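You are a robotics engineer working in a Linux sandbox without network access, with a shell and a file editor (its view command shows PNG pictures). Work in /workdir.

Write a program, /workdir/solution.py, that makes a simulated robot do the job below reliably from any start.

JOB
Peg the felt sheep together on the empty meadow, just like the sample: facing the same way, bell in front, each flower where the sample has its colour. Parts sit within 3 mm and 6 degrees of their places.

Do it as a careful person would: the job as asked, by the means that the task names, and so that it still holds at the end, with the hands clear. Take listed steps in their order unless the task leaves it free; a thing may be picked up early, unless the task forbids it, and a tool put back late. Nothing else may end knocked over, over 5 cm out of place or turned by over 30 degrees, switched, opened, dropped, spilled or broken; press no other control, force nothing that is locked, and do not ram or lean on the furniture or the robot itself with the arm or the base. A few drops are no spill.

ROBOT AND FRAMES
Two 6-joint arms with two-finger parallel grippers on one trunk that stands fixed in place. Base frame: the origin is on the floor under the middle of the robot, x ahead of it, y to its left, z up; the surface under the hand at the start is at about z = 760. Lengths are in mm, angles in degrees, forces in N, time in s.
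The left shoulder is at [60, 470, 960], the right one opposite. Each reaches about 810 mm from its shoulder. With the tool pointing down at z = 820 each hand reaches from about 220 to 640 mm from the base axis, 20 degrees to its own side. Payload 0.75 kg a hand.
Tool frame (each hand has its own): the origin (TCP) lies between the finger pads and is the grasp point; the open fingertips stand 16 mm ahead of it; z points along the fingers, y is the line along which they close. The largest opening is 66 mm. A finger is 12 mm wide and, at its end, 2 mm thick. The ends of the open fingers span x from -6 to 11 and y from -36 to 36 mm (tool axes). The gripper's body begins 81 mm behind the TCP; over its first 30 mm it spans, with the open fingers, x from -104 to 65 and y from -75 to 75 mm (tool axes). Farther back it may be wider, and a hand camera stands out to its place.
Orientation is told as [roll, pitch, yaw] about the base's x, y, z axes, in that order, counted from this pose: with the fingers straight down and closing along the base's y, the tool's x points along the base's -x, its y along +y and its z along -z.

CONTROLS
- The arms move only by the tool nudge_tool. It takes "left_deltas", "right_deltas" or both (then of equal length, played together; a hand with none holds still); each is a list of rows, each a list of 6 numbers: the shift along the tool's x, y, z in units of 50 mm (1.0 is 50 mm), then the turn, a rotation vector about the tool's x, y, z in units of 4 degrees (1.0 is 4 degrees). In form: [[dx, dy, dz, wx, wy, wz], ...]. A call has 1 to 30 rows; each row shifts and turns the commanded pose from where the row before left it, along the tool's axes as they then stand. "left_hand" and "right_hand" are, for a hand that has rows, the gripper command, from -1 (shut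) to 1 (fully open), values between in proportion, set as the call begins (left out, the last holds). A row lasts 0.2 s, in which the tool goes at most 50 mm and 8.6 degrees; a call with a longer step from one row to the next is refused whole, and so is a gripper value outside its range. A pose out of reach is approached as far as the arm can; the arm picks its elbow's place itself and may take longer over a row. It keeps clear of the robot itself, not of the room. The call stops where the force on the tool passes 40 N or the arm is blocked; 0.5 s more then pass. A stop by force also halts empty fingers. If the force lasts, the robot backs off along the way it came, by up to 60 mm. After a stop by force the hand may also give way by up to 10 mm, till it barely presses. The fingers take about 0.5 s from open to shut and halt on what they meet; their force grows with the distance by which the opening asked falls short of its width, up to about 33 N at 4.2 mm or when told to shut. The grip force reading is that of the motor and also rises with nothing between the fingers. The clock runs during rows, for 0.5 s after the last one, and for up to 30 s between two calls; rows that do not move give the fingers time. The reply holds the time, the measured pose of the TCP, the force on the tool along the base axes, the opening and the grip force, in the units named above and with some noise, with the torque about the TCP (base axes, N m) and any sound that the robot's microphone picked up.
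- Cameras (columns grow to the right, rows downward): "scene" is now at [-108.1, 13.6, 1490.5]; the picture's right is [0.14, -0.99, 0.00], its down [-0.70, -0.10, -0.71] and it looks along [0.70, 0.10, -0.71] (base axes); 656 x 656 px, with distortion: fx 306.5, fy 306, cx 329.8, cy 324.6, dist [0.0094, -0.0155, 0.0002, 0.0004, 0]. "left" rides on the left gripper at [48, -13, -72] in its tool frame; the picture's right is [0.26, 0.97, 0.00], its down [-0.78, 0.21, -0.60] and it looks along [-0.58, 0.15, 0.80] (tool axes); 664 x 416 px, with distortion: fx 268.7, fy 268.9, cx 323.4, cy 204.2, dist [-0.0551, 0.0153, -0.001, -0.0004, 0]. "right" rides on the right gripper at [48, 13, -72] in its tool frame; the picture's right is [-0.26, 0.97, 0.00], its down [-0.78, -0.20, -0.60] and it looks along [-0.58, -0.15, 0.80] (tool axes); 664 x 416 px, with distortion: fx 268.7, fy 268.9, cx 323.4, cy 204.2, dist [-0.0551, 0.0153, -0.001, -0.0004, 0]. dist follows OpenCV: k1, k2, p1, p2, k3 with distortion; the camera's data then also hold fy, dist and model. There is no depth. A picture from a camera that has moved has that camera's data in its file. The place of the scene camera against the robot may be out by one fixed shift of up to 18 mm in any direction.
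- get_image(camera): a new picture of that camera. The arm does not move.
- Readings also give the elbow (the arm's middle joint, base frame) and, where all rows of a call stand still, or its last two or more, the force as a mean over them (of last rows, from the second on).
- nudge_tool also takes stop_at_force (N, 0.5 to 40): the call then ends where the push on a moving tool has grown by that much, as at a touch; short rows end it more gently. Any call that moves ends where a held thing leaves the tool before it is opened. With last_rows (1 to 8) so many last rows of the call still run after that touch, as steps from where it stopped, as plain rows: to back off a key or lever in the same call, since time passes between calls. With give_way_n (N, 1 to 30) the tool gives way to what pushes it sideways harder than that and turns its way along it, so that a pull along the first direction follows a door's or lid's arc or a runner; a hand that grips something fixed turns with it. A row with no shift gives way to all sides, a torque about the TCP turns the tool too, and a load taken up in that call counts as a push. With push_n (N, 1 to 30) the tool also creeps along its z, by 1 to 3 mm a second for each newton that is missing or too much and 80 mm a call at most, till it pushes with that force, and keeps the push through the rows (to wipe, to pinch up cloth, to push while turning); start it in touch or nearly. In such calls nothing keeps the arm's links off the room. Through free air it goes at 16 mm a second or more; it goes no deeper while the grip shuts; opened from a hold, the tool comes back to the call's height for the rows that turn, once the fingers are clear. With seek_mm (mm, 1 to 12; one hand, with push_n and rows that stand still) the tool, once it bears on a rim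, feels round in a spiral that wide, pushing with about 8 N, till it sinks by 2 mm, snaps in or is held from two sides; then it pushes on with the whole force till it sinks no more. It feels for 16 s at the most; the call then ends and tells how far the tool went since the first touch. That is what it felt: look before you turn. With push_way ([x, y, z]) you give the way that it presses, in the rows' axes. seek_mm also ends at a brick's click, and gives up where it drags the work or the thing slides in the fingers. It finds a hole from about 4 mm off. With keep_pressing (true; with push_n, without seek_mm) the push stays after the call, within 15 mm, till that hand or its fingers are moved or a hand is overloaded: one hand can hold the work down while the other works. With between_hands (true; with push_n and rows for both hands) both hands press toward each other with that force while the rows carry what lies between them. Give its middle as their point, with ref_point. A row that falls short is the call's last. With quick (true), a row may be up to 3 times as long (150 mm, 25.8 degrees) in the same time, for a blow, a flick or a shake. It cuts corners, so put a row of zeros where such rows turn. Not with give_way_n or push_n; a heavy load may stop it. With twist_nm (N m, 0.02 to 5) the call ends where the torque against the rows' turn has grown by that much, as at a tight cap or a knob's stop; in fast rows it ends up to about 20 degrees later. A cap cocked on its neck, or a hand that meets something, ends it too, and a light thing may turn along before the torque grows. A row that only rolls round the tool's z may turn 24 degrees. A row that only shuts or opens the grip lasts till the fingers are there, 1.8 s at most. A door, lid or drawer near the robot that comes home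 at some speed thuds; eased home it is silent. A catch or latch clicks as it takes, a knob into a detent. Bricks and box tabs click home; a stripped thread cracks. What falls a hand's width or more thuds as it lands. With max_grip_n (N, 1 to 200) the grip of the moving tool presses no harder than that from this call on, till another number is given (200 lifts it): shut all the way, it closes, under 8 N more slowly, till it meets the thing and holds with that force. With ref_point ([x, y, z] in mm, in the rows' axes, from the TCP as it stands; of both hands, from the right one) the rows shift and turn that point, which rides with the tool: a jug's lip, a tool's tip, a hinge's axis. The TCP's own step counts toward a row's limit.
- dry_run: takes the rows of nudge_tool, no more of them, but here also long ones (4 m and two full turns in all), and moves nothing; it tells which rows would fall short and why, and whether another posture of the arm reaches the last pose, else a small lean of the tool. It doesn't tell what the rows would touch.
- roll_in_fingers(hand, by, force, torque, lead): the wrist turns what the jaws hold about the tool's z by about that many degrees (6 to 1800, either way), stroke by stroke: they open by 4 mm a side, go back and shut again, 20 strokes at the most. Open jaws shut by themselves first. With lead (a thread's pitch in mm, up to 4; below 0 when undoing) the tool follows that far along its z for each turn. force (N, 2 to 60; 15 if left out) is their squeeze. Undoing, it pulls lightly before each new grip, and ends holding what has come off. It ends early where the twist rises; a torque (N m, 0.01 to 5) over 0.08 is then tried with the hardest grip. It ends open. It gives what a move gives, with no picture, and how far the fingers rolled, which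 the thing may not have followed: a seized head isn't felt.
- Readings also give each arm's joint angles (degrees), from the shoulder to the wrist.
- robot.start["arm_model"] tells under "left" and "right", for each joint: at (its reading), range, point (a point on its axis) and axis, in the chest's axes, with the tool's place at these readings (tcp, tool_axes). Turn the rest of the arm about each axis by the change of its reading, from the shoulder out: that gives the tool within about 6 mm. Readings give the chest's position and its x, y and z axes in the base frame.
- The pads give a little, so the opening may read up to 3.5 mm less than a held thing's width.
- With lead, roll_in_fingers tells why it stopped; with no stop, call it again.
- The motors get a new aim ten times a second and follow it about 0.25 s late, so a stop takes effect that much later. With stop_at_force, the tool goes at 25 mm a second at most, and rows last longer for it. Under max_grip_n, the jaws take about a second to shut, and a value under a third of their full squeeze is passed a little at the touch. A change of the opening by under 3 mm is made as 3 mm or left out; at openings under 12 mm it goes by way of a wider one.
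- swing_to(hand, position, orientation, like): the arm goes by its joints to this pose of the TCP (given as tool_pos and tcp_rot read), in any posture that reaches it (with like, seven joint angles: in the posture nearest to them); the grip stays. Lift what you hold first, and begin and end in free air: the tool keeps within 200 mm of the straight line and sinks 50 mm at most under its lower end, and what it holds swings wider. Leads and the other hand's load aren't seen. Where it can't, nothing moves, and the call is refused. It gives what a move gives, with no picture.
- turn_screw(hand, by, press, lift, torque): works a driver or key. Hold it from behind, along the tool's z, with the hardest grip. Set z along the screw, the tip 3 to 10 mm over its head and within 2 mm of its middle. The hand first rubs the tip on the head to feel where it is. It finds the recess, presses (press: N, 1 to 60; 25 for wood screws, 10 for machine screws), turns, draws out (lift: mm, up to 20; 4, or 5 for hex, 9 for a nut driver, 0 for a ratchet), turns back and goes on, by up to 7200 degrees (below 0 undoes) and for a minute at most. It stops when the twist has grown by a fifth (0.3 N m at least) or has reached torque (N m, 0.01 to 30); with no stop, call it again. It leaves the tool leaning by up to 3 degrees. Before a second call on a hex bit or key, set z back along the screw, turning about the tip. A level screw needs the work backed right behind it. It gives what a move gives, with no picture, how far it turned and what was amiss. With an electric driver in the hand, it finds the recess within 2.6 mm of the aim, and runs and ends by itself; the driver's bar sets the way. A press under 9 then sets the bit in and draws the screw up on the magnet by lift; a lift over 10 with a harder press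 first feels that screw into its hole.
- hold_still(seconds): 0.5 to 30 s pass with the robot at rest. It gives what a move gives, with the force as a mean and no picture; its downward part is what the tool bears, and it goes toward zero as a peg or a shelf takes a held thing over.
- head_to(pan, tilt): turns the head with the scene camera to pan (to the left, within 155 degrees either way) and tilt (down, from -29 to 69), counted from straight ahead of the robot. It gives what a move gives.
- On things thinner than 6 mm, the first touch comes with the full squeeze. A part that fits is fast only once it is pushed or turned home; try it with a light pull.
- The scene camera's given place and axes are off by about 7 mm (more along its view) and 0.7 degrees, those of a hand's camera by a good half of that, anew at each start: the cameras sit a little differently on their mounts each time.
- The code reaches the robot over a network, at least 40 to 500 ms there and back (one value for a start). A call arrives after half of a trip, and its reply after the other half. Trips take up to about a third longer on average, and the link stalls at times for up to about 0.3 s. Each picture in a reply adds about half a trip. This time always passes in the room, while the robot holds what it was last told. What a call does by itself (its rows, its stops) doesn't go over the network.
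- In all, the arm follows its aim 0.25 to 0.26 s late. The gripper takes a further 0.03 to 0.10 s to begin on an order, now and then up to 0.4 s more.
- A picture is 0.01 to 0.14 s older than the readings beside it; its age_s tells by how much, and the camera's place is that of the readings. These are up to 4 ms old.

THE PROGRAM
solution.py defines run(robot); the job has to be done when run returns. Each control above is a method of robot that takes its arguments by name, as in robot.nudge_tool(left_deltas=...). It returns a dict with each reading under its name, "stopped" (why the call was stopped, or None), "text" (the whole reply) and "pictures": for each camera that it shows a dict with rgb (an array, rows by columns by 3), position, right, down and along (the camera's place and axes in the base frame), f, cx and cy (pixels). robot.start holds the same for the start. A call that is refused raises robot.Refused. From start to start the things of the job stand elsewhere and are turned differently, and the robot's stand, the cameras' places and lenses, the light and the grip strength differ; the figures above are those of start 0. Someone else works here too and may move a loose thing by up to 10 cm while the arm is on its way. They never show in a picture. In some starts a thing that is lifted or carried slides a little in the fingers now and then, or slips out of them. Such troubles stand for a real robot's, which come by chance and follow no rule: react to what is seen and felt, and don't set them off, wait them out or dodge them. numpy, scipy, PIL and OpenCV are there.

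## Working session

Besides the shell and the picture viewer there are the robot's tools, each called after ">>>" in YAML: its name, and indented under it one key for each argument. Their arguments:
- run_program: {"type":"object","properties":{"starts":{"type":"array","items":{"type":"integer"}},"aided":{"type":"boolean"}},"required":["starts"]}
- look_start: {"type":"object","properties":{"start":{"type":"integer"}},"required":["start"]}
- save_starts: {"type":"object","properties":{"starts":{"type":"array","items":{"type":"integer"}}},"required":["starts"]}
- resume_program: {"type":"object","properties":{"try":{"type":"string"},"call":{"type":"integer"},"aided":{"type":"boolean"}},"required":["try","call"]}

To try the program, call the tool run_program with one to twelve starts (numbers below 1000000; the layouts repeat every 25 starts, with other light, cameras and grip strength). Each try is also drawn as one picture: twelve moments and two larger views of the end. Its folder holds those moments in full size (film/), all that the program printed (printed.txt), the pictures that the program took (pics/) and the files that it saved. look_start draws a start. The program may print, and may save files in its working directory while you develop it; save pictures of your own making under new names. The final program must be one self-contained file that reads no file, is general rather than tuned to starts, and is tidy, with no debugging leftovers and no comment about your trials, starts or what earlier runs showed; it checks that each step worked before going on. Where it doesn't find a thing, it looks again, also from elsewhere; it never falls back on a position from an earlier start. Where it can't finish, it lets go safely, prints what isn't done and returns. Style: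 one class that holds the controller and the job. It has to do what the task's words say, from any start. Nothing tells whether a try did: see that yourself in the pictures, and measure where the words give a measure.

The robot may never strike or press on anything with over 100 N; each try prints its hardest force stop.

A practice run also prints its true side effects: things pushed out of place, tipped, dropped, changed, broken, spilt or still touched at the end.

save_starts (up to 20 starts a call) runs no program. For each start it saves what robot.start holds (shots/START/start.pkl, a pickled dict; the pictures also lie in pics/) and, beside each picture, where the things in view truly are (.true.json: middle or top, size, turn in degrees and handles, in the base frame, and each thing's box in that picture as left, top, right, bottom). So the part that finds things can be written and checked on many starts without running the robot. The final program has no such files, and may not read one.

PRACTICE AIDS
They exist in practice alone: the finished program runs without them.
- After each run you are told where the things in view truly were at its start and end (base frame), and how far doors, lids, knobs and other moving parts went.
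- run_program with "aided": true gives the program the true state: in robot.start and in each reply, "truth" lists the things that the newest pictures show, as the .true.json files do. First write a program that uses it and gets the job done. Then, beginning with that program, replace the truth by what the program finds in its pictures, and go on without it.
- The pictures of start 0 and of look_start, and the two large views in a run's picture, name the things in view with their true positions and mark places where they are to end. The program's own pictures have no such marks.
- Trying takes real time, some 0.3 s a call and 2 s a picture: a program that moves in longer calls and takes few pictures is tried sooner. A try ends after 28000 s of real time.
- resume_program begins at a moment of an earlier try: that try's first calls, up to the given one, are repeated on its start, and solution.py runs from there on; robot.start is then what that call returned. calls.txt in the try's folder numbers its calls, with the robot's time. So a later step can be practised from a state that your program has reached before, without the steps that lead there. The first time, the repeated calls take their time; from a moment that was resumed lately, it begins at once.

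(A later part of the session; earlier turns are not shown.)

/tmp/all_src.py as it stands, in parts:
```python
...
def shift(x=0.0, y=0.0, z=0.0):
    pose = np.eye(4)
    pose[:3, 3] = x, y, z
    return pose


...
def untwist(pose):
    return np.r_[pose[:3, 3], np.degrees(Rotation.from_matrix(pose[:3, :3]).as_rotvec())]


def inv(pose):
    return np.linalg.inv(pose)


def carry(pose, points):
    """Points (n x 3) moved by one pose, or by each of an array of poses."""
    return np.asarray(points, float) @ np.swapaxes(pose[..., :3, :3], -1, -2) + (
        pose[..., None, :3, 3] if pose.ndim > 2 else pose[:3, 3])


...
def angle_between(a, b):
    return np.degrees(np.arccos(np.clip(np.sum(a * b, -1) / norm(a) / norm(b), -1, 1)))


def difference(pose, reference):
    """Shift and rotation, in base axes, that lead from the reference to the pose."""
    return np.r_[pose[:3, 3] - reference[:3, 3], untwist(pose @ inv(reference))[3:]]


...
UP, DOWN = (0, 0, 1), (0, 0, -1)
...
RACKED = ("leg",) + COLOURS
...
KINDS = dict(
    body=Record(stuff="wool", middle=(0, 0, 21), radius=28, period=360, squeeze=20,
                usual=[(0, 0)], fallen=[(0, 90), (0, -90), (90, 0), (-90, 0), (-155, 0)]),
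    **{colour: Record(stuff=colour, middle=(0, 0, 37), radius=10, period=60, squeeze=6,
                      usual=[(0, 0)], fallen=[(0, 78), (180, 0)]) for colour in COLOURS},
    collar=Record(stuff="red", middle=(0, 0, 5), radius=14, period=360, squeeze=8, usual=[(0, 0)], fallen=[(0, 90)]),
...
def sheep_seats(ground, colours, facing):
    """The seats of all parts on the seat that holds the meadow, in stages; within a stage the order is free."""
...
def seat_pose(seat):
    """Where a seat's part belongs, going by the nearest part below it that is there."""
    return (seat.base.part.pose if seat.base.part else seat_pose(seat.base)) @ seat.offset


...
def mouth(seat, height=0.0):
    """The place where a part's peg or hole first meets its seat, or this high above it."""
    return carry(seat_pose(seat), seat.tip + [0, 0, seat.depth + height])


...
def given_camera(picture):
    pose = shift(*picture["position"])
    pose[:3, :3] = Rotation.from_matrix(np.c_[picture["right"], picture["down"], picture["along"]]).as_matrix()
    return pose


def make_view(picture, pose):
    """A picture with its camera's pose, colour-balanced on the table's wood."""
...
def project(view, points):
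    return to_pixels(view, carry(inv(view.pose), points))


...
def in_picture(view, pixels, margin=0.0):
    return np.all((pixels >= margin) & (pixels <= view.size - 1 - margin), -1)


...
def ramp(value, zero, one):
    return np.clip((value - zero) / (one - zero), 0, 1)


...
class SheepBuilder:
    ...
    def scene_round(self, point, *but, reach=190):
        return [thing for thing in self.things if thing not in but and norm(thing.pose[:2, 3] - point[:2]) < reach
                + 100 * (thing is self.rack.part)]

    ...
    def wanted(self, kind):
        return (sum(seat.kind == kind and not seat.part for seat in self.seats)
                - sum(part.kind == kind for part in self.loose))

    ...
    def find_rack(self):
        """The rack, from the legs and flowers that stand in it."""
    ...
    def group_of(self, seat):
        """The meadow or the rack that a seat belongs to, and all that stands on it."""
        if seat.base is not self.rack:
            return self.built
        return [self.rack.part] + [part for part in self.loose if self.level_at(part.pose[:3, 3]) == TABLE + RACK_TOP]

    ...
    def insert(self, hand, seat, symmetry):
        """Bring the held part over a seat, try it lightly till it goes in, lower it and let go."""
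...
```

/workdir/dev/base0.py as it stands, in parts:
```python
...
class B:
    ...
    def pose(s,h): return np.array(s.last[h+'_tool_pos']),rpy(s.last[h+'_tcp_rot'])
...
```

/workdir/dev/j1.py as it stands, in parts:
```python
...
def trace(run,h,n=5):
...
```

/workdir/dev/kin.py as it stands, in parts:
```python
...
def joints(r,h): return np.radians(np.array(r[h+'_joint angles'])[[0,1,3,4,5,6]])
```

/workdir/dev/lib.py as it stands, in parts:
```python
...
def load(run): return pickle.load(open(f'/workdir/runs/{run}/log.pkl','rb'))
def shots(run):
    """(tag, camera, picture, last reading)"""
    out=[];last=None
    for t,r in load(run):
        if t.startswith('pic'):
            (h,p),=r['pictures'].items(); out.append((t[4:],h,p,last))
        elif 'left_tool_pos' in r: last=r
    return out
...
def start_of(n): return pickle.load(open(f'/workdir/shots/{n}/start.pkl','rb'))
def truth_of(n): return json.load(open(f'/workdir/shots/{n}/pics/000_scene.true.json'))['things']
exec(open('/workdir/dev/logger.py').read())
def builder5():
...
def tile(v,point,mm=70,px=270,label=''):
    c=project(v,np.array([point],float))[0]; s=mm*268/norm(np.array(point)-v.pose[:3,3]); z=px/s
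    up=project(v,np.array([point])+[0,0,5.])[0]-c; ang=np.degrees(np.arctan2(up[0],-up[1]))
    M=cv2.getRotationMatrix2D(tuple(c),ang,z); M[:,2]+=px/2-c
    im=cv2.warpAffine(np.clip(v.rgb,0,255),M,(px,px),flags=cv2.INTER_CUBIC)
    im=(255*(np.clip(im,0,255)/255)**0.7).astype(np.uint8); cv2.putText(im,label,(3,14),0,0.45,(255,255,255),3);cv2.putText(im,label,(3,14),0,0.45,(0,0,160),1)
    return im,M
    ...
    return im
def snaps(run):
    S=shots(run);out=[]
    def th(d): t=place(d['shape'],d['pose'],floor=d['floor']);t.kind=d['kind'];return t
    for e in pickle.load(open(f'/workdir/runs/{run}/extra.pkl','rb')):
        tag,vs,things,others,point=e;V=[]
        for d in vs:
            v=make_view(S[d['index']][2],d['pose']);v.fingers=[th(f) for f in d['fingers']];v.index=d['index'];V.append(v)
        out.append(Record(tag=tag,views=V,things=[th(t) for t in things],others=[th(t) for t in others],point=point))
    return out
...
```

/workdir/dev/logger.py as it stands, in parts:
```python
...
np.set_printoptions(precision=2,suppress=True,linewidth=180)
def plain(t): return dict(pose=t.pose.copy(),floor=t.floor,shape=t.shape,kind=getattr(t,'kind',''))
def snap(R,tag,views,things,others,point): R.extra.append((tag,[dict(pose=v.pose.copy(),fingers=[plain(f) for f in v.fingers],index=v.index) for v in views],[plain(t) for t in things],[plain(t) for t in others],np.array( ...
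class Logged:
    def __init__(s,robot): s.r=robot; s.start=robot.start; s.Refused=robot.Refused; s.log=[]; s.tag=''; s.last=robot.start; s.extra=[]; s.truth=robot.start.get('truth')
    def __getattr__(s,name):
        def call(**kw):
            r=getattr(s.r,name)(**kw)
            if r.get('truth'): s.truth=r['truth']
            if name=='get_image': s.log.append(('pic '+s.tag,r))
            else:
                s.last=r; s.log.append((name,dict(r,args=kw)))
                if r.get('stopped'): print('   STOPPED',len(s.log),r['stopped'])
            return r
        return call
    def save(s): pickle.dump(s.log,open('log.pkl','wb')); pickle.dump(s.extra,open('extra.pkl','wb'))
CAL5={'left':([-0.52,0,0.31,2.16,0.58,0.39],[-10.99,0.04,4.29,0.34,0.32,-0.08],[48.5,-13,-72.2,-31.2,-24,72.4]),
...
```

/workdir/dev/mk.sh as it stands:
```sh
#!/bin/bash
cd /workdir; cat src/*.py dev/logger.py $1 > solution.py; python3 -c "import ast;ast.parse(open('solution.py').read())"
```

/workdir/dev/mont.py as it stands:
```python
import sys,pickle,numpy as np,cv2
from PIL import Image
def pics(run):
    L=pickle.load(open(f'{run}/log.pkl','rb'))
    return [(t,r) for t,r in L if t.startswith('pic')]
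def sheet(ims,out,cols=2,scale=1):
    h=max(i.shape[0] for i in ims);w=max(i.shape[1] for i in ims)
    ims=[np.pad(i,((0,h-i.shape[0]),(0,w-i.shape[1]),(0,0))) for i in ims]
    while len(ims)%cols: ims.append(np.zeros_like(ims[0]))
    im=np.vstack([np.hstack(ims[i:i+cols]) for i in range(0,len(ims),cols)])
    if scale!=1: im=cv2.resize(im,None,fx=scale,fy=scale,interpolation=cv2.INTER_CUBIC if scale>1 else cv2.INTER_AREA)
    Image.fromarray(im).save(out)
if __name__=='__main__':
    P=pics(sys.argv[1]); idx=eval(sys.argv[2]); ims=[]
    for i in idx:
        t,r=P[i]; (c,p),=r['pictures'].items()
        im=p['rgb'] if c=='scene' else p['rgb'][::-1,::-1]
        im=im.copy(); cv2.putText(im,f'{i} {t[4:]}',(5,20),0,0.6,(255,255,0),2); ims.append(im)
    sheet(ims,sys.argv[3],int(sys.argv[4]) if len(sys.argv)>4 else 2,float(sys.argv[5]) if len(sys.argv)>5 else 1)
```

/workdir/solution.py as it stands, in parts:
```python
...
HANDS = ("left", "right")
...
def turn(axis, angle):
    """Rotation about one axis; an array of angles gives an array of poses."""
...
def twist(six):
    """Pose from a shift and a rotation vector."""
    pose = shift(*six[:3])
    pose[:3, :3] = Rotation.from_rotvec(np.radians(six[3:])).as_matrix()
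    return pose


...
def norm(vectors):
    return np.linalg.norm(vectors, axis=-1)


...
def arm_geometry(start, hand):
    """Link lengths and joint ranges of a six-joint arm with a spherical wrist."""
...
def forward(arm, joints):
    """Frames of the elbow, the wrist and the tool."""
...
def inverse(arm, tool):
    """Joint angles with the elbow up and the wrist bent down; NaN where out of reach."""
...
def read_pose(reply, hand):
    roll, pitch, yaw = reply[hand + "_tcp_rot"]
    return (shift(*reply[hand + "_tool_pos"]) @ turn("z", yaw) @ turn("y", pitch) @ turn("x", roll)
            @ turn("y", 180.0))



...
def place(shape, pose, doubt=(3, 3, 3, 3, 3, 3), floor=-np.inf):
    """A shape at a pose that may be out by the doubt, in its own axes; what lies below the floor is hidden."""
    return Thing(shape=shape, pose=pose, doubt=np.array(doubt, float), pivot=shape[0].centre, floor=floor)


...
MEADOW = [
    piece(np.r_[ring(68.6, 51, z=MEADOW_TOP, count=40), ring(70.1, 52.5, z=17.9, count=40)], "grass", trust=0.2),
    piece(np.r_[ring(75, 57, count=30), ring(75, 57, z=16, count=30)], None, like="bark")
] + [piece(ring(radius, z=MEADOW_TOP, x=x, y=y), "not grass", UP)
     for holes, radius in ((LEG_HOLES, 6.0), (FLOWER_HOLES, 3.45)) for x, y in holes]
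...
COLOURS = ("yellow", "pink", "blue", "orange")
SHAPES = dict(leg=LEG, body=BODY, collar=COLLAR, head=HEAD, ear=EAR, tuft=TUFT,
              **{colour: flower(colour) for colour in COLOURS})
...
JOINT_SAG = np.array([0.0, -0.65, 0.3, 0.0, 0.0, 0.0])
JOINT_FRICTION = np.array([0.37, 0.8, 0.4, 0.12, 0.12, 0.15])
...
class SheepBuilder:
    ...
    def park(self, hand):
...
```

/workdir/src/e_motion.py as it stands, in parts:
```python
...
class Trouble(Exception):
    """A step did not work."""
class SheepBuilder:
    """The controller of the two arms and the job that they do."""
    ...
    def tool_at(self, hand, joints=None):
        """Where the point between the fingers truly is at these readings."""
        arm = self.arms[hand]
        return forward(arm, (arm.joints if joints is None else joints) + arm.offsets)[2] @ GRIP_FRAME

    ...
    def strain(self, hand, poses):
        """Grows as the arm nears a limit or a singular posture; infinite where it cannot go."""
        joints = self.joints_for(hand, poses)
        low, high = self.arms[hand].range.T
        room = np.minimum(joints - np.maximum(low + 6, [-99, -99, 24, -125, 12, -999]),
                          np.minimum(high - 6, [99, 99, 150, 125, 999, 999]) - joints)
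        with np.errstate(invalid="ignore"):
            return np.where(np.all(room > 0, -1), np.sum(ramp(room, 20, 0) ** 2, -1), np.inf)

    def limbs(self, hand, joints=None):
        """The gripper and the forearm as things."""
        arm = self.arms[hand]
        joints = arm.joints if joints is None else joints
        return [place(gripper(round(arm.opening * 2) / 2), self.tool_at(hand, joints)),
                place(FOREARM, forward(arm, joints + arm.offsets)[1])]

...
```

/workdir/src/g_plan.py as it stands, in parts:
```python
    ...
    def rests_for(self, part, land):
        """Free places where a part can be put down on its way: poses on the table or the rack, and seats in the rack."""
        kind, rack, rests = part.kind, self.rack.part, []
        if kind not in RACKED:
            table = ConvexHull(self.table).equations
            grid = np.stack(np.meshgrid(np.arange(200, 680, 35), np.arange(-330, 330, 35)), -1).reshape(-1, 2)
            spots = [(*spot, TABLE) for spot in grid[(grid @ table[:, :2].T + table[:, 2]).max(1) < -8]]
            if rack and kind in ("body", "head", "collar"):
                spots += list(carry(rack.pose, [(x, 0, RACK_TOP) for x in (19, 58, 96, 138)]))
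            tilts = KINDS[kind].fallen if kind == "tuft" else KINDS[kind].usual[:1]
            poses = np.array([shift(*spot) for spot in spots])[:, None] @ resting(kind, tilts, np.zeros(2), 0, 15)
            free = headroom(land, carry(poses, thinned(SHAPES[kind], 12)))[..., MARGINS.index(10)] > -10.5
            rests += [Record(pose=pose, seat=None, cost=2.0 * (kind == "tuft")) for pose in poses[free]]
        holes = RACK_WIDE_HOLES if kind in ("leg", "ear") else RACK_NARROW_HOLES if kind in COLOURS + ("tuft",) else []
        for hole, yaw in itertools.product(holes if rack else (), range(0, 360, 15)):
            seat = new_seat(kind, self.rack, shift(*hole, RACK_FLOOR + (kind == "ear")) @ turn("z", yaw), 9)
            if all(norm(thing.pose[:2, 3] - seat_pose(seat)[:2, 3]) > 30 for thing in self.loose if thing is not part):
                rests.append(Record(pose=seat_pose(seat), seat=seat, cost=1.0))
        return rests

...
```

```bash
cd /workdir; python3 - <<'E'
exec(open('/workdir/dev/lib.py').read())
for t in truth_of(18):
    if 'ear' in t['name'] or 'leg' in t['name']: print(t)
s=start_of(18);ims=[]
for c,p in s['pictures'].items():
    v=make_view(p,given_camera(p))
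    if in_picture(v,project(v,[[275,70,765]]))[0]: ims.append(tile(v,[275,70,765],150,400,c)[0])
sheet(ims,'v_a.png',3)
E
```

```text
{'name': 'black sheep leg', 'centre': [302.0, 49.0, 792.0], 'size': [11.0, 11.0, 56.0], 'yaw': -90.0, 'tilt': 0, 'foot_top_z': [764.0, 820.0], 'box': [325, 334, 331, 347]}
{'name': 'black sheep leg', 'centre': [342.0, 49.0, 792.0], 'size': [11.0, 11.0, 56.0], 'yaw': -90.0, 'tilt': 0, 'foot_top_z': [764.0, 820.0], 'box': [325, 321, 331, 334]}
{'name': 'black sheep leg', 'centre': [302.0, 11.0, 792.0], 'size': [11.0, 11.0, 56.0], 'yaw': -90.0, 'tilt': 0, 'foot_top_z': [764.0, 820.0], 'box': [340, 334, 346, 348]}
{'name': 'black sheep leg', 'centre': [342.0, 11.0, 792.0], 'size': [11.0, 11.0, 56.0], 'yaw': -90.0, 'tilt': 0, 'foot_top_z': [764.0, 820.0], 'box': [340, 322, 346, 335]}
{'name': 'black sheep ear', 'centre': [390.0, 31.0, 764.0], 'size': [16.0, 30.0, 20.0], 'yaw': -167.0, 'tilt': 31, 'foot_top_z': [746.0, 781.0], 'box': [330, 317, 341, 323]}
{'name': 'black sheep ear', 'centre': [283.0, 84.0, 773.0], 'size': [16.0, 30.0, 20.0], 'yaw': -45.0, 'tilt': 24, 'foot_top_z': [758.0, 788.0], 'box': [309, 347, 319, 357]}
```

View /workdir/v_a.png

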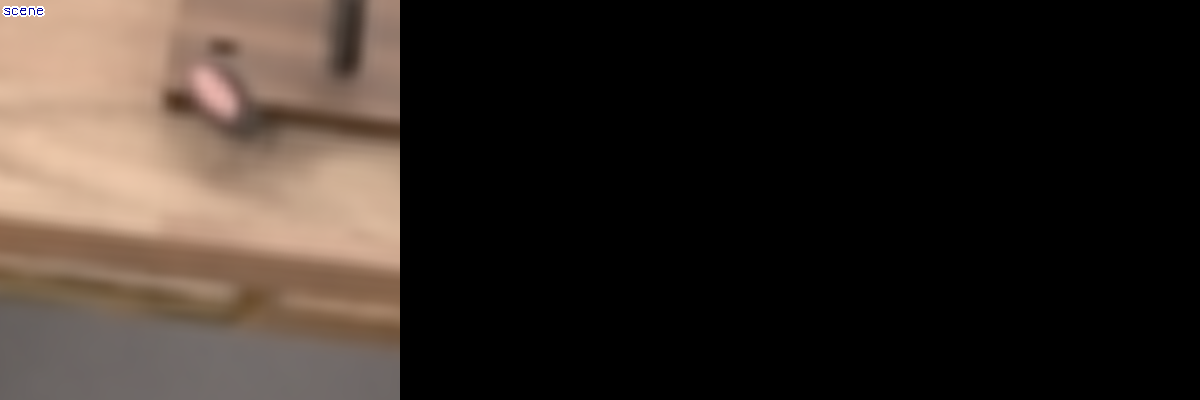

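```bash
cd /workdir; python3 - <<'E'
s=open('src/e_motion.py').read()
old=s[s.index("        room = np.minimum(joints - np.maximum(low + 6"):s.index("    def limbs(")]
new='''        room = np.minimum(joints - np.maximum(low + 6, [-99, -99, 24, -125, 10, -999]),
                          np.minimum(high - [6, 1.5, 6, 6, 6, 6], [99, 99, 150, 125, 999, 999]) - joints)
        with np.errstate(invalid="ignore"):
            return np.where(np.all(room > 0, -1), np.sum(ramp(room, np.array([20, 6, 20, 20, 20, 20]), 0) ** 2, -1), np.inf)

'''
s=s.replace(old,new)
open('src/e_motion.py','w').write(s)
E
cat > dev/trace.py <<'E'
import time,traceback
NOTES=open('notes.txt','w')
def say(*a): print(*a,file=NOTES,flush=True)
def lean(P): return angle_between(P[:3,2],np.array(DOWN))
def hook(name,after=None,before=None):
    old=getattr(SheepBuilder,name)
    def new(b,*a,**k):
        if before: before(b,*a)
        r=old(b,*a,**k)
        if after: after(b,r,*a)
        return r
    setattr(SheepBuilder,name,new)
def _look(b,v,hand): v.index=sum(t.startswith('pic') for t,_ in b.robot.log)-1;b.lastview=v
hook('look',_look)
def T_(b): return f"[t{b.robot.last['t']:.0f} c{len(b.robot.log)}]"
def keep(b):
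    r=b.robot;b.robot=None;lv=b.__dict__.pop('lastview',None);s=pickle.dumps(b);b.robot=r;b.lastview=lv
    r.states.append((len(r.log),s))
def _adv(b,seat): keep(b);say(T_(b),'SEAT',seat.kind,b.seats.index(seat),'try',seat.tries)
hook('advance',before=_adv)
hook('pick',before=lambda b,w:say(T_(b),' pick',w.part.kind,w.hand,f'lean {lean(w.pose):.0f}/{lean(w.part.pose@w.pose):.0f} w {w.width:.1f} cost {w.cost:.1f}','rest' if w.rest else '',w.part.pose[:3,3].round()),after=lambda b,r,w:r or say('  moved'))
_rec=recognise
def recognise(views,shape,poses,scene,*a,**k):
    r=_rec(views,shape,poses,scene,*a,**k);recognise.last=r;return r
_spot=SheepBuilder.spot
def spot(b,views,part,*a):
    p=part.pose
    try: _spot(b,views,part,*a)
    finally:
        f=recognise.last;say(f'  spot r {f.rating:.2f} m {f.match:.2f} n {f.count}',difference(f.pose,p).round(1));snap(b.robot,'spot '+part.kind,views,[f],b.scene_round(p[:3,3],part),(p@part.pivot)[:3,3])
SheepBuilder.spot=spot
def _grip(b,r,hand,opening):
    if opening==0: say(T_(b),'  grip',b.arms[hand].opening,b.robot.last[hand+'_grip_force'],'F',b.robot.last[hand+'_force'],'q',b.arms[hand].joints.round())
    elif abs(b.arms[hand].opening-min(opening,66))>2: say('  open',opening,b.arms[hand].opening)
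hook('grip',_grip)
def _hold0(b,hand): b.h0=b.arms[hand].holds.in_hand
def _hold(b,r,hand):
    p=b.arms[hand].holds;say('  hold',untwist(inv(p.pivot)@inv(b.h0)@p.in_hand@p.pivot).round(1),b.arms[hand].opening);snap(b.robot,'hold '+p.kind,[b.lastview],[p],[],(p.pose@p.pivot)[:3,3])
hook('check_hold',_hold,_hold0)
hook('held_way',lambda b,w,*a:say(f'  onward {w.cost:.1f}',getattr(w,'rest',None) and (w.rest.pose[:3,3].round(),bool(w.rest.seat))))
def _meas0(b,hand,seat,part): b.m0=(seat_pose(seat),getattr(part,'in_hand',None));b.cur=(seat,part)
def _meas(b,views,hand,seat,part):
    held=b.arms[hand].holds;rel=untwist(inv(seat_pose(seat)@shift(*seat.tip)@shift(z=seat.depth*bool(held)))@part.pose@shift(*seat.tip))
    say(T_(b),f'  meas m {part.match:.2f} n {part.count} seat',difference(seat_pose(seat),b.m0[0]).round(1),*(['hand',untwist(inv(part.pivot)@inv(b.m0[1])@part.in_hand@part.pivot).round(1)] if held else []),'rel',rel.round(1))
    snap(b.robot,('meas ' if held else 'left ')+part.kind,views,[seat.base.part,part]+[t for t in b.group_of(seat) if t is not seat.base.part and t is not part],[],mouth(seat,8))
hook('measure',_meas,_meas0)
def _edge(b,r,hand,point,targets,*a):
    say('   edge',(carry(b.tool_at(hand),point)-targets[-1]).round(1),'dz',round(targets[-1][2]-targets[0][2],1),'F',b.robot.last[hand+'_force'])
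hook('edge',_edge)
hook('viewpoint',lambda b,r,*a:say(f'  view {r[1]:.1f}'))
hook('let_go',before=lambda b:say(T_(b),'LETGO',{h:(a.opening,bool(a.holds)) for h,a in b.arms.items()}))
def _stock(b,views,*a):
    say(T_(b),'STOCK',''.join('#' if s.part else '.' for s in b.seats),[(p.kind,round(getattr(p,'rating',0),2)) for p in b.loose if getattr(p,'rating',0)<.5],'missing',[k for k in KINDS if b.wanted(k)>0]);b.robot.save()
hook('take_stock',_stock)
_ti=Trouble.__init__
def _tinit(s,*a): _ti(s,*a);say('TROUBLE',*a)
Trouble.__init__=_tinit
class Quit(BaseException): pass
LIMIT=6
def _att(b,*a):
    if sum(s.tries for s in b.seats)-sum(bool(s.part) for s in b.seats)>LIMIT+4: raise Quit
hook('attempt',before=_att)
_run=run;_print=print
def run(robot):
    global print
    R=Logged(robot);t0=time.time()
    print=lambda *a,**k:_print(*a,**k) if k else _print(*a,file=NOTES,flush=True)
    try: _run(R)
    except Quit: say('QUIT')
    except Exception: say(traceback.format_exc())
    finally: say('END',R.last['t'],time.time()-t0);R.save()
E
python3 - <<'E'
s=open('/workdir/dev/logger.py').read()
s=s.replace("s.extra=[];","s.extra=[]; s.states=[];")
s=s.replace("    def save(s): pickle.dump(s.log,open('log.pkl','wb')); pickle.dump(s.extra,open('extra.pkl','wb'))","    def save(s): pickle.dump(s.log,open('log.pkl','wb')); pickle.dump(s.extra,open('extra.pkl','wb')); pickle.dump(s.states,open('states.pkl','wb'))")
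s=s.replace("def plain(t): return dict(pose=t.pose.copy(),floor=t.floor,shape=t.shape,kind=getattr(t,'kind',''))","def plain(t): return dict(pose=t.pose.copy(),floor=t.floor,shape=t.shape,kind=getattr(t,'kind',''))")
s=s.replace("            r=getattr(s.r,name)(**kw)\n","            r=getattr(s.r,name)(**kw)\n")
open('/workdir/dev/logger.py','w').write(s)
E
cat dev/logger.py | head -20; bash dev/mk.sh dev/trace.py; du -sh runs; df -h /workdir | tail -1; ls -la runs/013_start0 runs/011_start5 | head -40; export OMP_NUM_THREADS=1 OPENBLAS_NUM_THREADS=1; timeout 300 python3 dev/p1.py "[3,6,9,12,23,11]"
```

```text
import pickle
np.set_printoptions(precision=2,suppress=True,linewidth=180)
def plain(t): return dict(pose=t.pose.copy(),floor=t.floor,shape=t.shape,kind=getattr(t,'kind',''))
def snap(R,tag,views,things,others,point): R.extra.append((tag,[dict(pose=v.pose.copy(),fingers=[plain(f) for f in v.fingers],index=v.index) for v in views],[plain(t) for t in things],[plain(t) for t in others],np.array(point)))
class Logged:
    def __init__(s,robot): s.r=robot; s.start=robot.start; s.Refused=robot.Refused; s.log=[]; s.tag=''; s.last=robot.start; s.extra=[]; s.states=[]; s.truth=robot.start.get('truth')
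    def __getattr__(s,name):
        def call(**kw):
            r=getattr(s.r,name)(**kw)
            if r.get('truth'): s.truth=r['truth']
            if name=='get_image': s.log.append(('pic '+s.tag,r))
            else:
                s.last=r; s.log.append((name,dict(r,args=kw)))
                if r.get('stopped'): print('   STOPPED',len(s.log),r['stopped'])
            return r
        return call
    def save(s): pickle.dump(s.log,open('log.pkl','wb')); pickle.dump(s.extra,open('extra.pkl','wb')); pickle.dump(s.states,open('states.pkl','wb'))
CAL5={'left':([-0.52,0,0.31,2.16,0.58,0.39],[-10.99,0.04,4.29,0.34,0.32,-0.08],[48.5,-13,-72.2,-31.2,-24,72.4]),
683M	runs
/dev/vda        252G  2.2G   79G   3% /
runs/011_start5:
total 78272
drwxr-xr-x  4 agent agent     4096 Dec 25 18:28 .
drwxr-xr-x 25 agent agent     4096 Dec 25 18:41 ..
-rw-r--r--  1 agent agent     6468 Jan  1  1970 calls.txt
-rw-r--r--  1 agent agent  2303104 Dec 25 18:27 extra.pkl
drwxr-xr-x  2 agent agent     4096 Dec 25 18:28 film
-rw-r--r--  1 agent agent  1070869 Jan  1  1970 film.png
-rw-r--r--  1 agent agent 76668470 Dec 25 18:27 log.pkl
drwxr-xr-x  2 agent agent    12288 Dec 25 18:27 pics
-rw-r--r--  1 agent agent    13130 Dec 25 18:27 printed.txt
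-rw-r--r--  1 agent agent    50801 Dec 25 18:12 solution.py

runs/013_start0:
total 13908
drwxr-xr-x  4 agent agent     4096 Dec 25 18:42 .
drwxr-xr-x 25 agent agent     4096 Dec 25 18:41 ..
-rw-r--r--  1 agent agent      728 Jan  1  1970 calls.txt
-rw-r--r--  1 agent agent        5 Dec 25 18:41 extra.pkl
drwxr-xr-x  2 agent agent     4096 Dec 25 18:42 film
-rw-r--r--  1 agent agent  1109250 Jan  1  1970 film.png
-rw-r--r--  1 agent agent 13050915 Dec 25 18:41 log.pkl
drwxr-xr-x  2 agent agent     4096 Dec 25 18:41 pics
-rw-r--r--  1 agent agent     1059 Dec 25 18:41 printed.txt
-rw-r--r--  1 agent agent    45734 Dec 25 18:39 solution.py
3: | bod R25:0.7 | tuf R15:0.5 | col R35:2.8 | hea R35:2.9 | ear L65A:3.9 | ear R10B:8.8> R39S:4.6 | tuf L50:5.8 13
6: | bod R30:1.4 | tuf L45:2.5 | col R0:5.7> R40:3.2 | hea R45:1.6 | ear L55A:2.6 | ear L55B:10.2>hole L45A:3.1 | tuf L50:4.6 13
9: | bod R30:1.3 | tuf R25:0.9 | col R45:3.9 | hea R0:4.2> R45:1.7 | ear L55A:2.5 | ear L44S:13.2> R47S:6.4 | tuf L50:3.9 15
12: | bod R25:1.4 | tuf R10:0.3 | col L40:6.3> R20:2.2 | hea R20:0.7 | ear R20S:3.3 | ear FAIL | tuf L45:7.6>hole R25:1.6 13
23: | bod R10:0.1 | tuf R10:0.3 | col R20:2.2 | hea R20:0.5 | ear L60S:6.9 | ear FAIL | tuf L35:2.9 10
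11: | bod R0:4.0> L40:1.5 | tuf R55:3.4 | col R5:5.3> L35:2.8 | hea R0:3.5> L35:1.0 | ear L60A:7.4> R60A:3.4 | ear R52S:14.2> L45A:9.2>hole R50A:3.4 | tuf L45:3.2 18
```

```bash
cd /workdir; ls runs/011_start5/pics | head -8; ls runs/011_start5/pics | wc -l; head -5 runs/011_start5/calls.txt; python3 - <<'E'
exec(open('/workdir/dev/lib.py').read())
S=shots('011_start5');F=sorted(glob.glob('runs/011_start5/pics/*.png'));print(len(S),len(F),F[:5],F[-1])
for k in (0,1,2,3,4):
    im=np.array(Image.open(F[k]))[...,:3];print([ (j,np.abs(im.astype(int)-S[j][2]['rgb']).max()) for j in range(3) if S[j][2]['rgb'].shape==im.shape])
E
```

```text
000_left.json
000_left.png
000_right.json
000_right.png
000_scene.json
000_scene.png
004_right.json
004_right.png
188
1 6.2 s nudge_tool
2 10.2 s nudge_tool
3 10.2 s get_image
4 12.4 s nudge_tool
5 14.9 s nudge_tool
91 94 ['runs/011_start5/pics/000_left.png', 'runs/011_start5/pics/000_right.png', 'runs/011_start5/pics/000_scene.png', 'runs/011_start5/pics/004_right.png', 'runs/011_start5/pics/017_right.png'] runs/011_start5/pics/333_right.png
[(0, np.int64(255)), (1, np.int64(254)), (2, np.int64(255))]
[(0, np.int64(255)), (1, np.int64(253)), (2, np.int64(255))]
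[]
[(0, np.int64(0)), (1, np.int64(255)), (2, np.int64(255))]
[(0, np.int64(255)), (1, np.int64(0)), (2, np.int64(250))]
```

```bash
cd /workdir; python3 - <<'E'
s=open('dev/logger.py').read()
s=s.replace("s.log.append(('pic '+s.tag,r))","s.log.append(('pic '+s.tag,dict(r,pictures={h:{k:v for k,v in p.items() if k!='rgb'} for h,p in r['pictures'].items()})))")
open('dev/logger.py','w').write(s)
s=open('dev/lib.py').read()
s=s.replace('''    out=[];last=None
    for t,r in load(run):
        if t.startswith('pic'):
            (h,p),=r['pictures'].items(); out.append((t[4:],h,p,last))''','''    out=[];last=None;L=load(run)
    F=sorted(glob.glob(f'/workdir/runs/{run}/pics/*.png'),key=lambda f:int(f.split('/')[-1].split('_')[0]));F=F[3:] if F[2].split('/')[-1][:3]==F[0].split('/')[-1][:3] else F
    for t,r in L:
        if t.startswith('pic'):
            (h,p),=r['pictures'].items(); out.append((t[4:],h,Lazy(p,F[len(out)]),last))''')
s=s.replace("def shots(run):",'''class Lazy(dict):
    def __init__(s,p,f): super().__init__(p);s.f=f
    def __missing__(s,k): return np.array(Image.open(s.f))[...,:3]
def shots(run):''')
s=s.replace("def snaps(run):","def snaps(run,want=lambda tag,index:True):").replace("tag,vs,things,others,point=e;V=[]","tag,vs,things,others,point=e;V=[]\n        if not want(tag,vs[0]['index']): continue")
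open('dev/lib.py','w').write(s)
s=open('src/g_plan.py').read()
s=s.replace('KINDS[kind].fallen if kind == "tuft" else KINDS[kind].usual[:1]','KINDS[kind].fallen if kind == "tuft" else KINDS[kind].usual')
open('src/g_plan.py','w').write(s)
s=open('dev/trace.py').read()
s=s.replace("def _meas(b,views","def truth_of(b,kind): return [(t['centre'],t['yaw'],t['tilt']) for t in (b.robot.truth or []) if kind in t['name']]\ndef _meas(b,views")
s=s.replace("def _adv(b,seat): keep(b);","def _adv(b,seat): keep(b);b.robot.save();")
open('dev/trace.py','w').write(s)
E
bash dev/mk.sh dev/trace.py; export OMP_NUM_THREADS=1 OPENBLAS_NUM_THREADS=1; timeout 300 python3 dev/p1.py "[12,23]"
```

```text
12: | bod R25:1.4 | tuf R10:0.3 | col L40:6.3> R20:2.2 | hea R20:0.7 | ear R20S:3.3 | ear L59S:9.7> R23S:3.9 | tuf L45:7.6>hole R25:1.6 14
23: | bod R10:0.1 | tuf R10:0.3 | col R20:2.2 | hea R20:0.5 | ear L60S:6.9 | ear L59S:9.6> R23S:3.9 | tuf L35:2.9 10
```

>>> run_program:
  starts: [0,2,5,6]
  aided: true

```text
start 0: the program ran to its end; ended at 95 s after 33 calls; force stops 0; side effects: none; picture: runs/014_start0/film.png
truly, at the start (base frame, mm): green meadow base middle [534.0, -56.0, 770.0], turned 136.0 degrees; black sheep leg middle [460.0, 104.0, 792.0], turned -135.0 degrees; black sheep leg middle [489.0, 76.0, 792.0], turned -135.0 degrees; black sheep leg middle [433.0, 77.0, 792.0], turned -135.0 degrees; black sheep leg middle [462.0, 49.0, 792.0], turned -135.0 degrees; yellow felt flower middle [347.0, -9.0, 785.0], turned -135.0 degrees; pink felt flower middle [377.0, 21.0, 785.0], turned -135.0 degrees; blue felt flower middle [375.0, -37.0, 785.0], turned -135.0 degrees; orange felt flower middle [405.0, -8.0, 785.0], turned -135.0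 degrees; woolly sheep body middle [606.0, 47.0, 796.0], turned 158.0 degrees; red bell collar middle [313.0, -58.0, 764.0], turned 144.0 degrees; black sheep head middle [416.0, -115.0, 777.0], turned 145.0 degrees; black sheep ear middle [525.0, 167.0, 764.0], turned -151.0 degrees; black sheep ear middle [590.0, 193.0, 764.0], turned -115.0 degrees; cream wool tuft middle [563.0, 128.0, 774.0], turned 61.0 degrees; cream wool tuft middle [498.0, -168.0, 774.0], turned -28.0 degrees
truly, at the end (base frame, mm): green meadow base middle [534.0, -56.0, 770.0], turned 136.0 degrees; black sheep leg middle [460.0, 104.0, 792.0], turned -135.0 degrees; black sheep leg middle [489.0, 76.0, 792.0], turned -135.0 degrees; black sheep leg middle [433.0, 77.0, 792.0], turned -135.0 degrees; black sheep leg middle [462.0, 49.0, 792.0], turned -135.0 degrees; yellow felt flower middle [347.0, -9.0, 785.0], turned -135.0 degrees; pink felt flower middle [377.0, 21.0, 785.0], turned -135.0 degrees; blue felt flower middle [375.0, -37.0, 785.0], turned -135.0 degrees; orange felt flower middle [405.0, -8.0, 785.0], turned -135.0 degrees; woolly sheep body middle [606.0, 47.0, 796.0], turned 158.0 degrees; red bell collar middle [313.0, -58.0, 764.0], turned 144.0 degrees; black sheep head middle [416.0, -115.0, 777.0], turned 145.0 degrees; black sheep ear middle [525.0, 167.0, 764.0], turned -151.0 degrees; black sheep ear middle [590.0, 193.0, 764.0], turned -115.0 degrees; cream wool tuft middle [563.0, 128.0, 774.0], turned 61.0 degrees; cream wool tuft middle [498.0, -168.0, 774.0], turned -28.0 degrees

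start 2: the program ran to its end; ended at 101 s after 33 calls; force stops 0; side effects: none; picture: runs/014_start2/film.png
truly, at the start (base frame, mm): green meadow base middle [577.0, -51.0, 770.0], turned -140.0 degrees; black sheep leg middle [460.0, 104.0, 792.0], turned -135.0 degrees; black sheep leg middle [489.0, 76.0, 792.0], turned -135.0 degrees; black sheep leg middle [433.0, 77.0, 792.0], turned -135.0 degrees; black sheep leg middle [462.0, 49.0, 792.0], turned -135.0 degrees; yellow felt flower middle [347.0, -9.0, 785.0], turned -135.0 degrees; pink felt flower middle [377.0, 21.0, 785.0], turned -135.0 degrees; blue felt flower middle [375.0, -37.0, 785.0], turned -135.0 degrees; orange felt flower middle [405.0, -8.0, 785.0], turned -135.0 degrees; woolly sheep body middle [542.0, -238.0, 796.0], turned -6.0 degrees; red bell collar middle [468.0, -143.0, 764.0], turned -104.0 degrees; black sheep head middle [416.0, -102.0, 777.0], turned -131.0 degrees; black sheep ear middle [355.0, -94.0, 764.0], turned 136.0 degrees; black sheep ear middle [298.0, -39.0, 764.0], turned 4.0 degrees; cream wool tuft middle [402.0, 112.0, 774.0], turned -159.0 degrees; cream wool tuft middle [557.0, 69.0, 774.0], turned 34.0 degrees
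truly, at the end (base frame, mm): green meadow base middle [577.0, -51.0, 770.0], turned -140.0 degrees; black sheep leg middle [460.0, 104.0, 792.0], turned -135.0 degrees; black sheep leg middle [489.0, 76.0, 792.0], turned -135.0 degrees; black sheep leg middle [433.0, 77.0, 792.0], turned -135.0 degrees; black sheep leg middle [462.0, 49.0, 792.0], turned -135.0 degrees; yellow felt flower middle [347.0, -9.0, 785.0], turned -135.0 degrees; pink felt flower middle [377.0, 21.0, 785.0], turned -135.0 degrees; blue felt flower middle [375.0, -37.0, 785.0], turned -135.0 degrees; orange felt flower middle [405.0, -8.0, 785.0], turned -135.0 degrees; woolly sheep body middle [542.0, -238.0, 796.0], turned -6.0 degrees; red bell collar middle [468.0, -143.0, 764.0], turned -104.0 degrees; black sheep head middle [416.0, -102.0, 777.0], turned -131.0 degrees; black sheep ear middle [355.0, -94.0, 764.0], turned 136.0 degrees; black sheep ear middle [298.0, -39.0, 764.0], turned 4.0 degrees; cream wool tuft middle [402.0, 112.0, 774.0], turned -159.0 degrees; cream wool tuft middle [557.0, 69.0, 774.0], turned 34.0 degrees

start 5: the program ran to its end; ended at 91 s after 33 calls; force stops 0; side effects: none; picture: runs/014_start5/film.png
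truly, at the start (base frame, mm): green meadow base middle [412.0, -42.0, 770.0], turned -92.0 degrees; black sheep leg middle [267.0, 3.0, 792.0], turned -92.0 degrees; black sheep leg middle [307.0, 2.0, 792.0], turned -92.0 degrees; black sheep leg middle [266.0, -35.0, 792.0], turned -92.0 degrees; black sheep leg middle [305.0, -36.0, 792.0], turned -92.0 degrees; yellow felt flower middle [262.0, -157.0, 785.0], turned -92.0 degrees; pink felt flower middle [263.0, -115.0, 785.0], turned -92.0 degrees; blue felt flower middle [302.0, -158.0, 785.0], turned -92.0 degrees; orange felt flower middle [303.0, -116.0, 785.0], turned -92.0 degrees; woolly sheep body middle [494.0, -195.0, 796.0], turned -86.0 degrees; red bell collar middle [387.0, -197.0, 764.0], turned 32.0 degrees; black sheep head middle [284.0, -226.0, 777.0], turned 142.0 degrees; black sheep ear middle [444.0, 101.0, 764.0], turned -64.0 degrees; black sheep ear middle [322.0, 159.0, 764.0], turned 24.0 degrees; cream wool tuft middle [410.0, 144.0, 774.0], turned 94.0 degrees; cream wool tuft middle [287.0, 89.0, 774.0], turned -75.0 degrees
truly, at the end (base frame, mm): green meadow base middle [412.0, -42.0, 770.0], turned -92.0 degrees; black sheep leg middle [267.0, 3.0, 792.0], turned -92.0 degrees; black sheep leg middle [307.0, 2.0, 792.0], turned -92.0 degrees; black sheep leg middle [266.0, -35.0, 792.0], turned -92.0 degrees; black sheep leg middle [305.0, -36.0, 792.0], turned -92.0 degrees; yellow felt flower middle [262.0, -157.0, 785.0], turned -92.0 degrees; pink felt flower middle [263.0, -115.0, 785.0], turned -92.0 degrees; blue felt flower middle [302.0, -158.0, 785.0], turned -92.0 degrees; orange felt flower middle [303.0, -116.0, 785.0], turned -92.0 degrees; woolly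 sheep body middle [494.0, -195.0, 796.0], turned -86.0 degrees; red bell collar middle [387.0, -197.0, 764.0], turned 32.0 degrees; black sheep head middle [284.0, -226.0, 777.0], turned 142.0 degrees; black sheep ear middle [444.0, 101.0, 764.0], turned -64.0 degrees; black sheep ear middle [322.0, 159.0, 764.0], turned 24.0 degrees; cream wool tuft middle [410.0, 144.0, 774.0], turned 94.0 degrees; cream wool tuft middle [287.0, 89.0, 774.0], turned -75.0 degrees

start 6: the program ran to its end; ended at 100 s after 32 calls; force stops 0; side effects: none; picture: runs/014_start6/film.png
truly, at the start (base frame, mm): green meadow base middle [586.0, -19.0, 770.0], turned -142.0 degrees; black sheep leg middle [460.0, 104.0, 792.0], turned -135.0 degrees; black sheep leg middle [489.0, 76.0, 792.0], turned -135.0 degrees; black sheep leg middle [433.0, 77.0, 792.0], turned -135.0 degrees; black sheep leg middle [462.0, 49.0, 792.0], turned -135.0 degrees; yellow felt flower middle [347.0, -9.0, 785.0], turned -135.0 degrees; pink felt flower middle [377.0, 21.0, 785.0], turned -135.0 degrees; blue felt flower middle [375.0, -37.0, 785.0], turned -135.0 degrees; orange felt flower middle [405.0, -8.0, 785.0], turned -135.0 degrees; woolly sheep body middle [528.0, -202.0, 796.0], turned -144.0 degrees; red bell collar middle [500.0, -106.0, 764.0], turned 19.0 degrees; black sheep head middle [359.0, -112.0, 777.0], turned -81.0 degrees; black sheep ear middle [429.0, 138.0, 764.0], turned -77.0 degrees; black sheep ear middle [631.0, 117.0, 764.0], turned -127.0 degrees; cream wool tuft middle [666.0, 56.0, 774.0], turned -171.0 degrees; cream wool tuft middle [632.0, 184.0, 774.0], turned 158.0 degrees
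truly, at the end (base frame, mm): green meadow base middle [586.0, -19.0, 770.0], turned -142.0 degrees; black sheep leg middle [460.0, 104.0, 792.0], turned -135.0 degrees; black sheep leg middle [489.0, 76.0, 792.0], turned -135.0 degrees; black sheep leg middle [433.0, 77.0, 792.0], turned -135.0 degrees; black sheep leg middle [462.0, 49.0, 792.0], turned -135.0 degrees; yellow felt flower middle [347.0, -9.0, 785.0], turned -135.0 degrees; pink felt flower middle [377.0, 21.0, 785.0], turned -135.0 degrees; blue felt flower middle [375.0, -37.0, 785.0], turned -135.0 degrees; orange felt flower middle [405.0, -8.0, 785.0], turned -135.0 degrees; woolly sheep body middle [528.0, -202.0, 796.0], turned -144.0 degrees; red bell collar middle [500.0, -106.0, 764.0], turned 19.0 degrees; black sheep head middle [359.0, -112.0, 777.0], turned -81.0 degrees; black sheep ear middle [429.0, 138.0, 764.0], turned -77.0 degrees; black sheep ear middle [631.0, 117.0, 764.0], turned -127.0 degrees; cream wool tuft middle [666.0, 56.0, 774.0], turned -171.0 degrees; cream wool tuft middle [632.0, 184.0, 774.0], turned 158.0 degrees
```

```bash
cd /workdir; tail -n 20 runs/014_start5/notes.txt; tail -n 5 runs/014_start0/notes.txt
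```

```text
  File "solution.py", line 1819, in work
    self.attempt(self.advance, seat)
    ~~~~~~~~~~~~^^^^^^^^^^^^^^^^^^^^
  File "solution.py", line 1864, in new
    r=old(b,*a,**k)
  File "solution.py", line 1792, in attempt
    step(*arguments)
    ~~~~^^^^^^^^^^^^
  File "solution.py", line 1863, in new
    if before: before(b,*a)
               ~~~~~~^^^^^^
  File "solution.py", line 1874, in _adv
    def _adv(b,seat): keep(b);b.robot.save();say(T_(b),'SEAT',seat.kind,b.seats.index(seat),'try',seat.tries)
                      ~~~~^^^
  File "solution.py", line 1872, in keep
    r=b.robot;b.robot=None;lv=b.__dict__.pop('lastview',None);s=pickle.dumps(b);b.robot=r;b.lastview=lv
                                                                ~~~~~~~~~~~~^^^
_pickle.PicklingError: Can't pickle <class '<run_path>.SheepBuilder'>: import of module '<run_path>' failed

END 91.1 166.9838182926178
    r=b.robot;b.robot=None;lv=b.__dict__.pop('lastview',None);s=pickle.dumps(b);b.robot=r;b.lastview=lv
                                                                ~~~~~~~~~~~~^^^
_pickle.PicklingError: Can't pickle <class '<run_path>.SheepBuilder'>: import of module '<run_path>' failed

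END 95.2 171.69211316108704
```

```bash
cd /workdir; python3 - <<'E'
s=open('dev/logger.py').read()
s+='''import io
class Pick(pickle.Pickler):
    def persistent_id(s,o): return o.__name__ if o is Thing or o is SheepBuilder else None
class Unpick(pickle.Unpickler):
    def persistent_load(s,name): return globals()[name]
def dumps(o): f=io.BytesIO();Pick(f).dump(o);return f.getvalue()
def loads(s): return Unpick(io.BytesIO(s)).load()
'''
open('dev/logger.py','w').write(s)
s=open('dev/trace.py').read()
s=s.replace("s=pickle.dumps(b)","s=dumps(b)")
open('dev/trace.py','w').write(s)
E
cat > dev/dry.py <<'E'
import sys,pickle,json,os,numpy as np
os.makedirs('/tmp/dry',exist_ok=True);os.chdir('/tmp/dry')
exec(compile(open('/workdir/solution.py').read(),'/workdir/solution.py','exec'))
def kind_of(n): return n.split()[0] if 'flower' in n else 'meadow' if 'meadow' in n else n.split()[-1]
class Dry:
    Refused=RuntimeError
    def __init__(s,n):
        s.start=pickle.load(open(f'/workdir/shots/{n}/start.pkl','rb')); s.start['truth']=json.load(open(f'/workdir/shots/{n}/pics/000_scene.true.json'))['things']
        s.r=dict(s.start,stopped=None); s.p={h:read_pose(s.start,h) for h in HANDS}; s.n=0;s.k=0;s.rows=0;s.width=20
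        s.arm={h:arm_geometry(s.start,h) for h in HANDS};s.q={h:inverse(s.arm[h],s.p[h]) for h in HANDS}
    def nudge_tool(s,**kw):
        s.n+=1;s.r['t']+=.5
        for h in HANDS:
            for row in kw.get(h+'_deltas',[]):
                d=np.array(row)*[50,50,50,4,4,4]; assert norm(d[:3])<=50 and norm(d[3:])<=8.6; s.p[h]=s.p[h]@twist(d);s.rows+=1;s.r['t']+=.2
                c=inverse(s.arm[h],s.p[h])-JOINT_SAG;assert np.isfinite(c).all();s.q[h]=np.clip(s.q[h],c-JOINT_FRICTION,c+JOINT_FRICTION)
            P=forward(s.arm[h],s.q[h])[2];s.r[h+'_joint angles']=np.insert(s.q[h],2,0)
            if h+'_hand' in kw: s.r[h+'_gripper_width']=33*(1+kw[h+'_hand']) or s.width
            s.r[h+'_tool_pos']=P[:3,3]; s.r[h+'_tcp_rot']=Rotation.from_matrix((P@turn('y',180))[:3,:3]).as_euler('xyz',degrees=True)
        return dict(s.r)
    def head_to(s,**k): return dict(s.r)
    def get_image(s,camera): s.k+=1; p=dict(s.start['pictures'][camera]);p['rgb']=p['rgb']*0+128; return {'pictures':{camera:p}}
d=Dry(int(sys.argv[1]))
def begin(b):
    for h in HANDS: b.park(h)
    for t in d.start['truth']:
        kind=kind_of(t['name']);P=shift(t['centre'][0],t['centre'][1],760 if kind=='ear' else t['foot_top_z'][0])@turn('z',t['yaw'])
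        if kind=='ear': P=P@turn('z',-6.6)@shift(0,-15.5,0.6)@turn('x',-28.4)@turn('y',-12.6)
        if kind=='meadow': b.ground.part=place(MEADOW,P);continue
        th=place(SHAPES[kind],P,floor=776 if kind in RACKED else -np.inf);th.kind=kind;b.loose.append(th)
    b.find_rack();b.stages=sheep_seats(b.ground,COLOURS,0);b.seats=sum(b.stages,[]);b.table=[t.pose[:2,3] for t in b.things]
SheepBuilder.begin=begin;SheepBuilder.take_stock=lambda b,v:None
LIKELY=-1
_fit=fit
def fit(views,things,others=(),searches=(2,),rig=None):
    _fit(views,things,others,searches[-1:],rig)
    for t in things: t.match=1
def rp(b,views,kind,poses,*a,**k): t=place(SHAPES[kind],b.lastrest.pose);t.kind=kind;t.rating=1;return t
SheepBuilder.recognise_part=rp
hook('put_down',before=lambda b,h,r:setattr(b,'lastrest',r))
hook('pick',before=lambda b,w:setattr(d,'width',w.width))
def search(view,thing,poses,reach,scene=()): return [Record(pose=p,score=0) for p in poses]
run(d); _print('calls',d.n,'rows',d.rows,'pics',d.k)
E
bash dev/mk.sh dev/trace.py; export OMP_NUM_THREADS=1 OPENBLAS_NUM_THREADS=1; timeout 570 python3 dev/dry.py 6; grep -v "edge\|meas\|spot\|hold\|grip" /tmp/dry/notes.txt | tail -90
```

```text
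calls 417 rows 4070 pics 210
[t11 c2] SEAT yellow 0 try 1
[t11 c2]  pick yellow left lean 45/45 w 22.0 cost 1.6  [347.  -9. 764.]
  onward 0.8 None
  view 1.2
[t62 c34] SEAT pink 1 try 1
[t62 c34]  pick pink left lean 30/30 w 22.0 cost 0.9  [377.  21. 764.]
  onward 0.6 None
  view 1.4
[t126 c68] SEAT blue 2 try 1
[t126 c68]  pick blue left lean 30/30 w 22.0 cost 0.7  [375. -37. 764.]
  onward 0.4 None
  view 1.1
[t164 c98] SEAT leg 3 try 1
[t164 c98]  pick leg right lean 35/35 w 11.0 cost 1.1  [433.  77. 764.]
  onward 1.1 None
  view 1.3
[t221 c131] SEAT leg 4 try 1
[t221 c131]  pick leg left lean 45/45 w 11.0 cost 1.7  [460. 104. 764.]
  onward 5.4 (array([460., 104., 764.]), True)
  view 1.1
[t262 c162] SEAT leg 4 try 2
[t262 c162]  pick leg left lean 45/45 w 11.0 cost 1.7  [462.  49. 764.]
  onward 0.8 None
  view 1.3
[t317 c195] SEAT leg 5 try 1
[t317 c195]  pick leg right lean 35/35 w 11.0 cost 1.0  [489.  76. 764.]
  onward inf None
TROUBLE the leg part has nowhere to go
the leg part has nowhere to go; looking again
[t343 c208] LETGO {'left': (66.0, False), 'right': (np.int64(11), True)}
  onward inf None
[t415 c236] SEAT leg 5 try 2
[t415 c236]  pick leg right lean 25/40 w 11.0 cost 0.9  [499.  86. 816.]
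  onward 0.7 None
  view 1.1
[t460 c267] SEAT leg 6 try 1
[t460 c267]  pick leg right lean 35/35 w 11.0 cost 1.5  [460. 104. 764.]
  onward 1.3 None
  view 1.2
[t533 c303] SEAT orange 7 try 1
[t533 c303]  pick orange right lean 20/20 w 22.0 cost 0.3  [405.  -8. 764.]
  onward 0.2 None
  view 1.0
[t580 c334] SEAT body 8 try 1
[t580 c334]  pick body right lean 30/30 w 55.0 cost 1.4  [ 528. -202.  760.]
  onward 1.6 None
  view 1.5
[t621 c364] SEAT tuft 9 try 1
[t621 c364]  pick tuft left lean 45/45 w 19.4 cost 2.5  [632. 184. 760.]
  onward 5.0 (array([376., -37., 764.]), True)
  view 1.6
[t666 c395] SEAT tuft 9 try 2
[t666 c395]  pick tuft right lean 25/25 w 19.4 cost 1.0  [376. -37. 764.]
  onward 4.6 (array([376., -37., 764.]), True)
  view 1.6
[t723 c429] SEAT tuft 9 try 3
[t723 c429]  pick tuft right lean 25/25 w 19.4 cost 1.0  [376. -37. 764.]
  onward 4.6 (array([376., -37., 764.]), True)
  view 1.6
[t773 c462] SEAT tuft 9 try 4
[t773 c462]  pick tuft right lean 25/25 w 19.4 cost 1.0  [376. -37. 764.]
  onward 4.6 (array([376., -37., 764.]), True)
  view 1.6
[t823 c495] SEAT tuft 9 try 5
[t823 c495]  pick tuft right lean 25/25 w 19.4 cost 1.0  [376. -37. 764.]
  onward 4.6 (array([376., -37., 764.]), True)
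  view 1.6
[t873 c528] SEAT tuft 9 try 6
[t873 c528]  pick tuft right lean 25/25 w 19.4 cost 1.0  [376. -37. 764.]
  onward 4.6 (array([376., -37., 764.]), True)
  view 1.6
[t923 c561] SEAT tuft 9 try 7
[t923 c561]  pick tuft right lean 25/25 w 19.4 cost 1.0  [376. -37. 764.]
  onward 4.6 (array([376., -37., 764.]), True)
  view 1.6
[t973 c594] SEAT tuft 9 try 8
[t973 c594]  pick tuft right lean 25/25 w 19.4 cost 1.0  [376. -37. 764.]
  onward 4.6 (array([376., -37., 764.]), True)
  view 1.6
QUIT
END 1022.5000000000741 83.6273045539856
```

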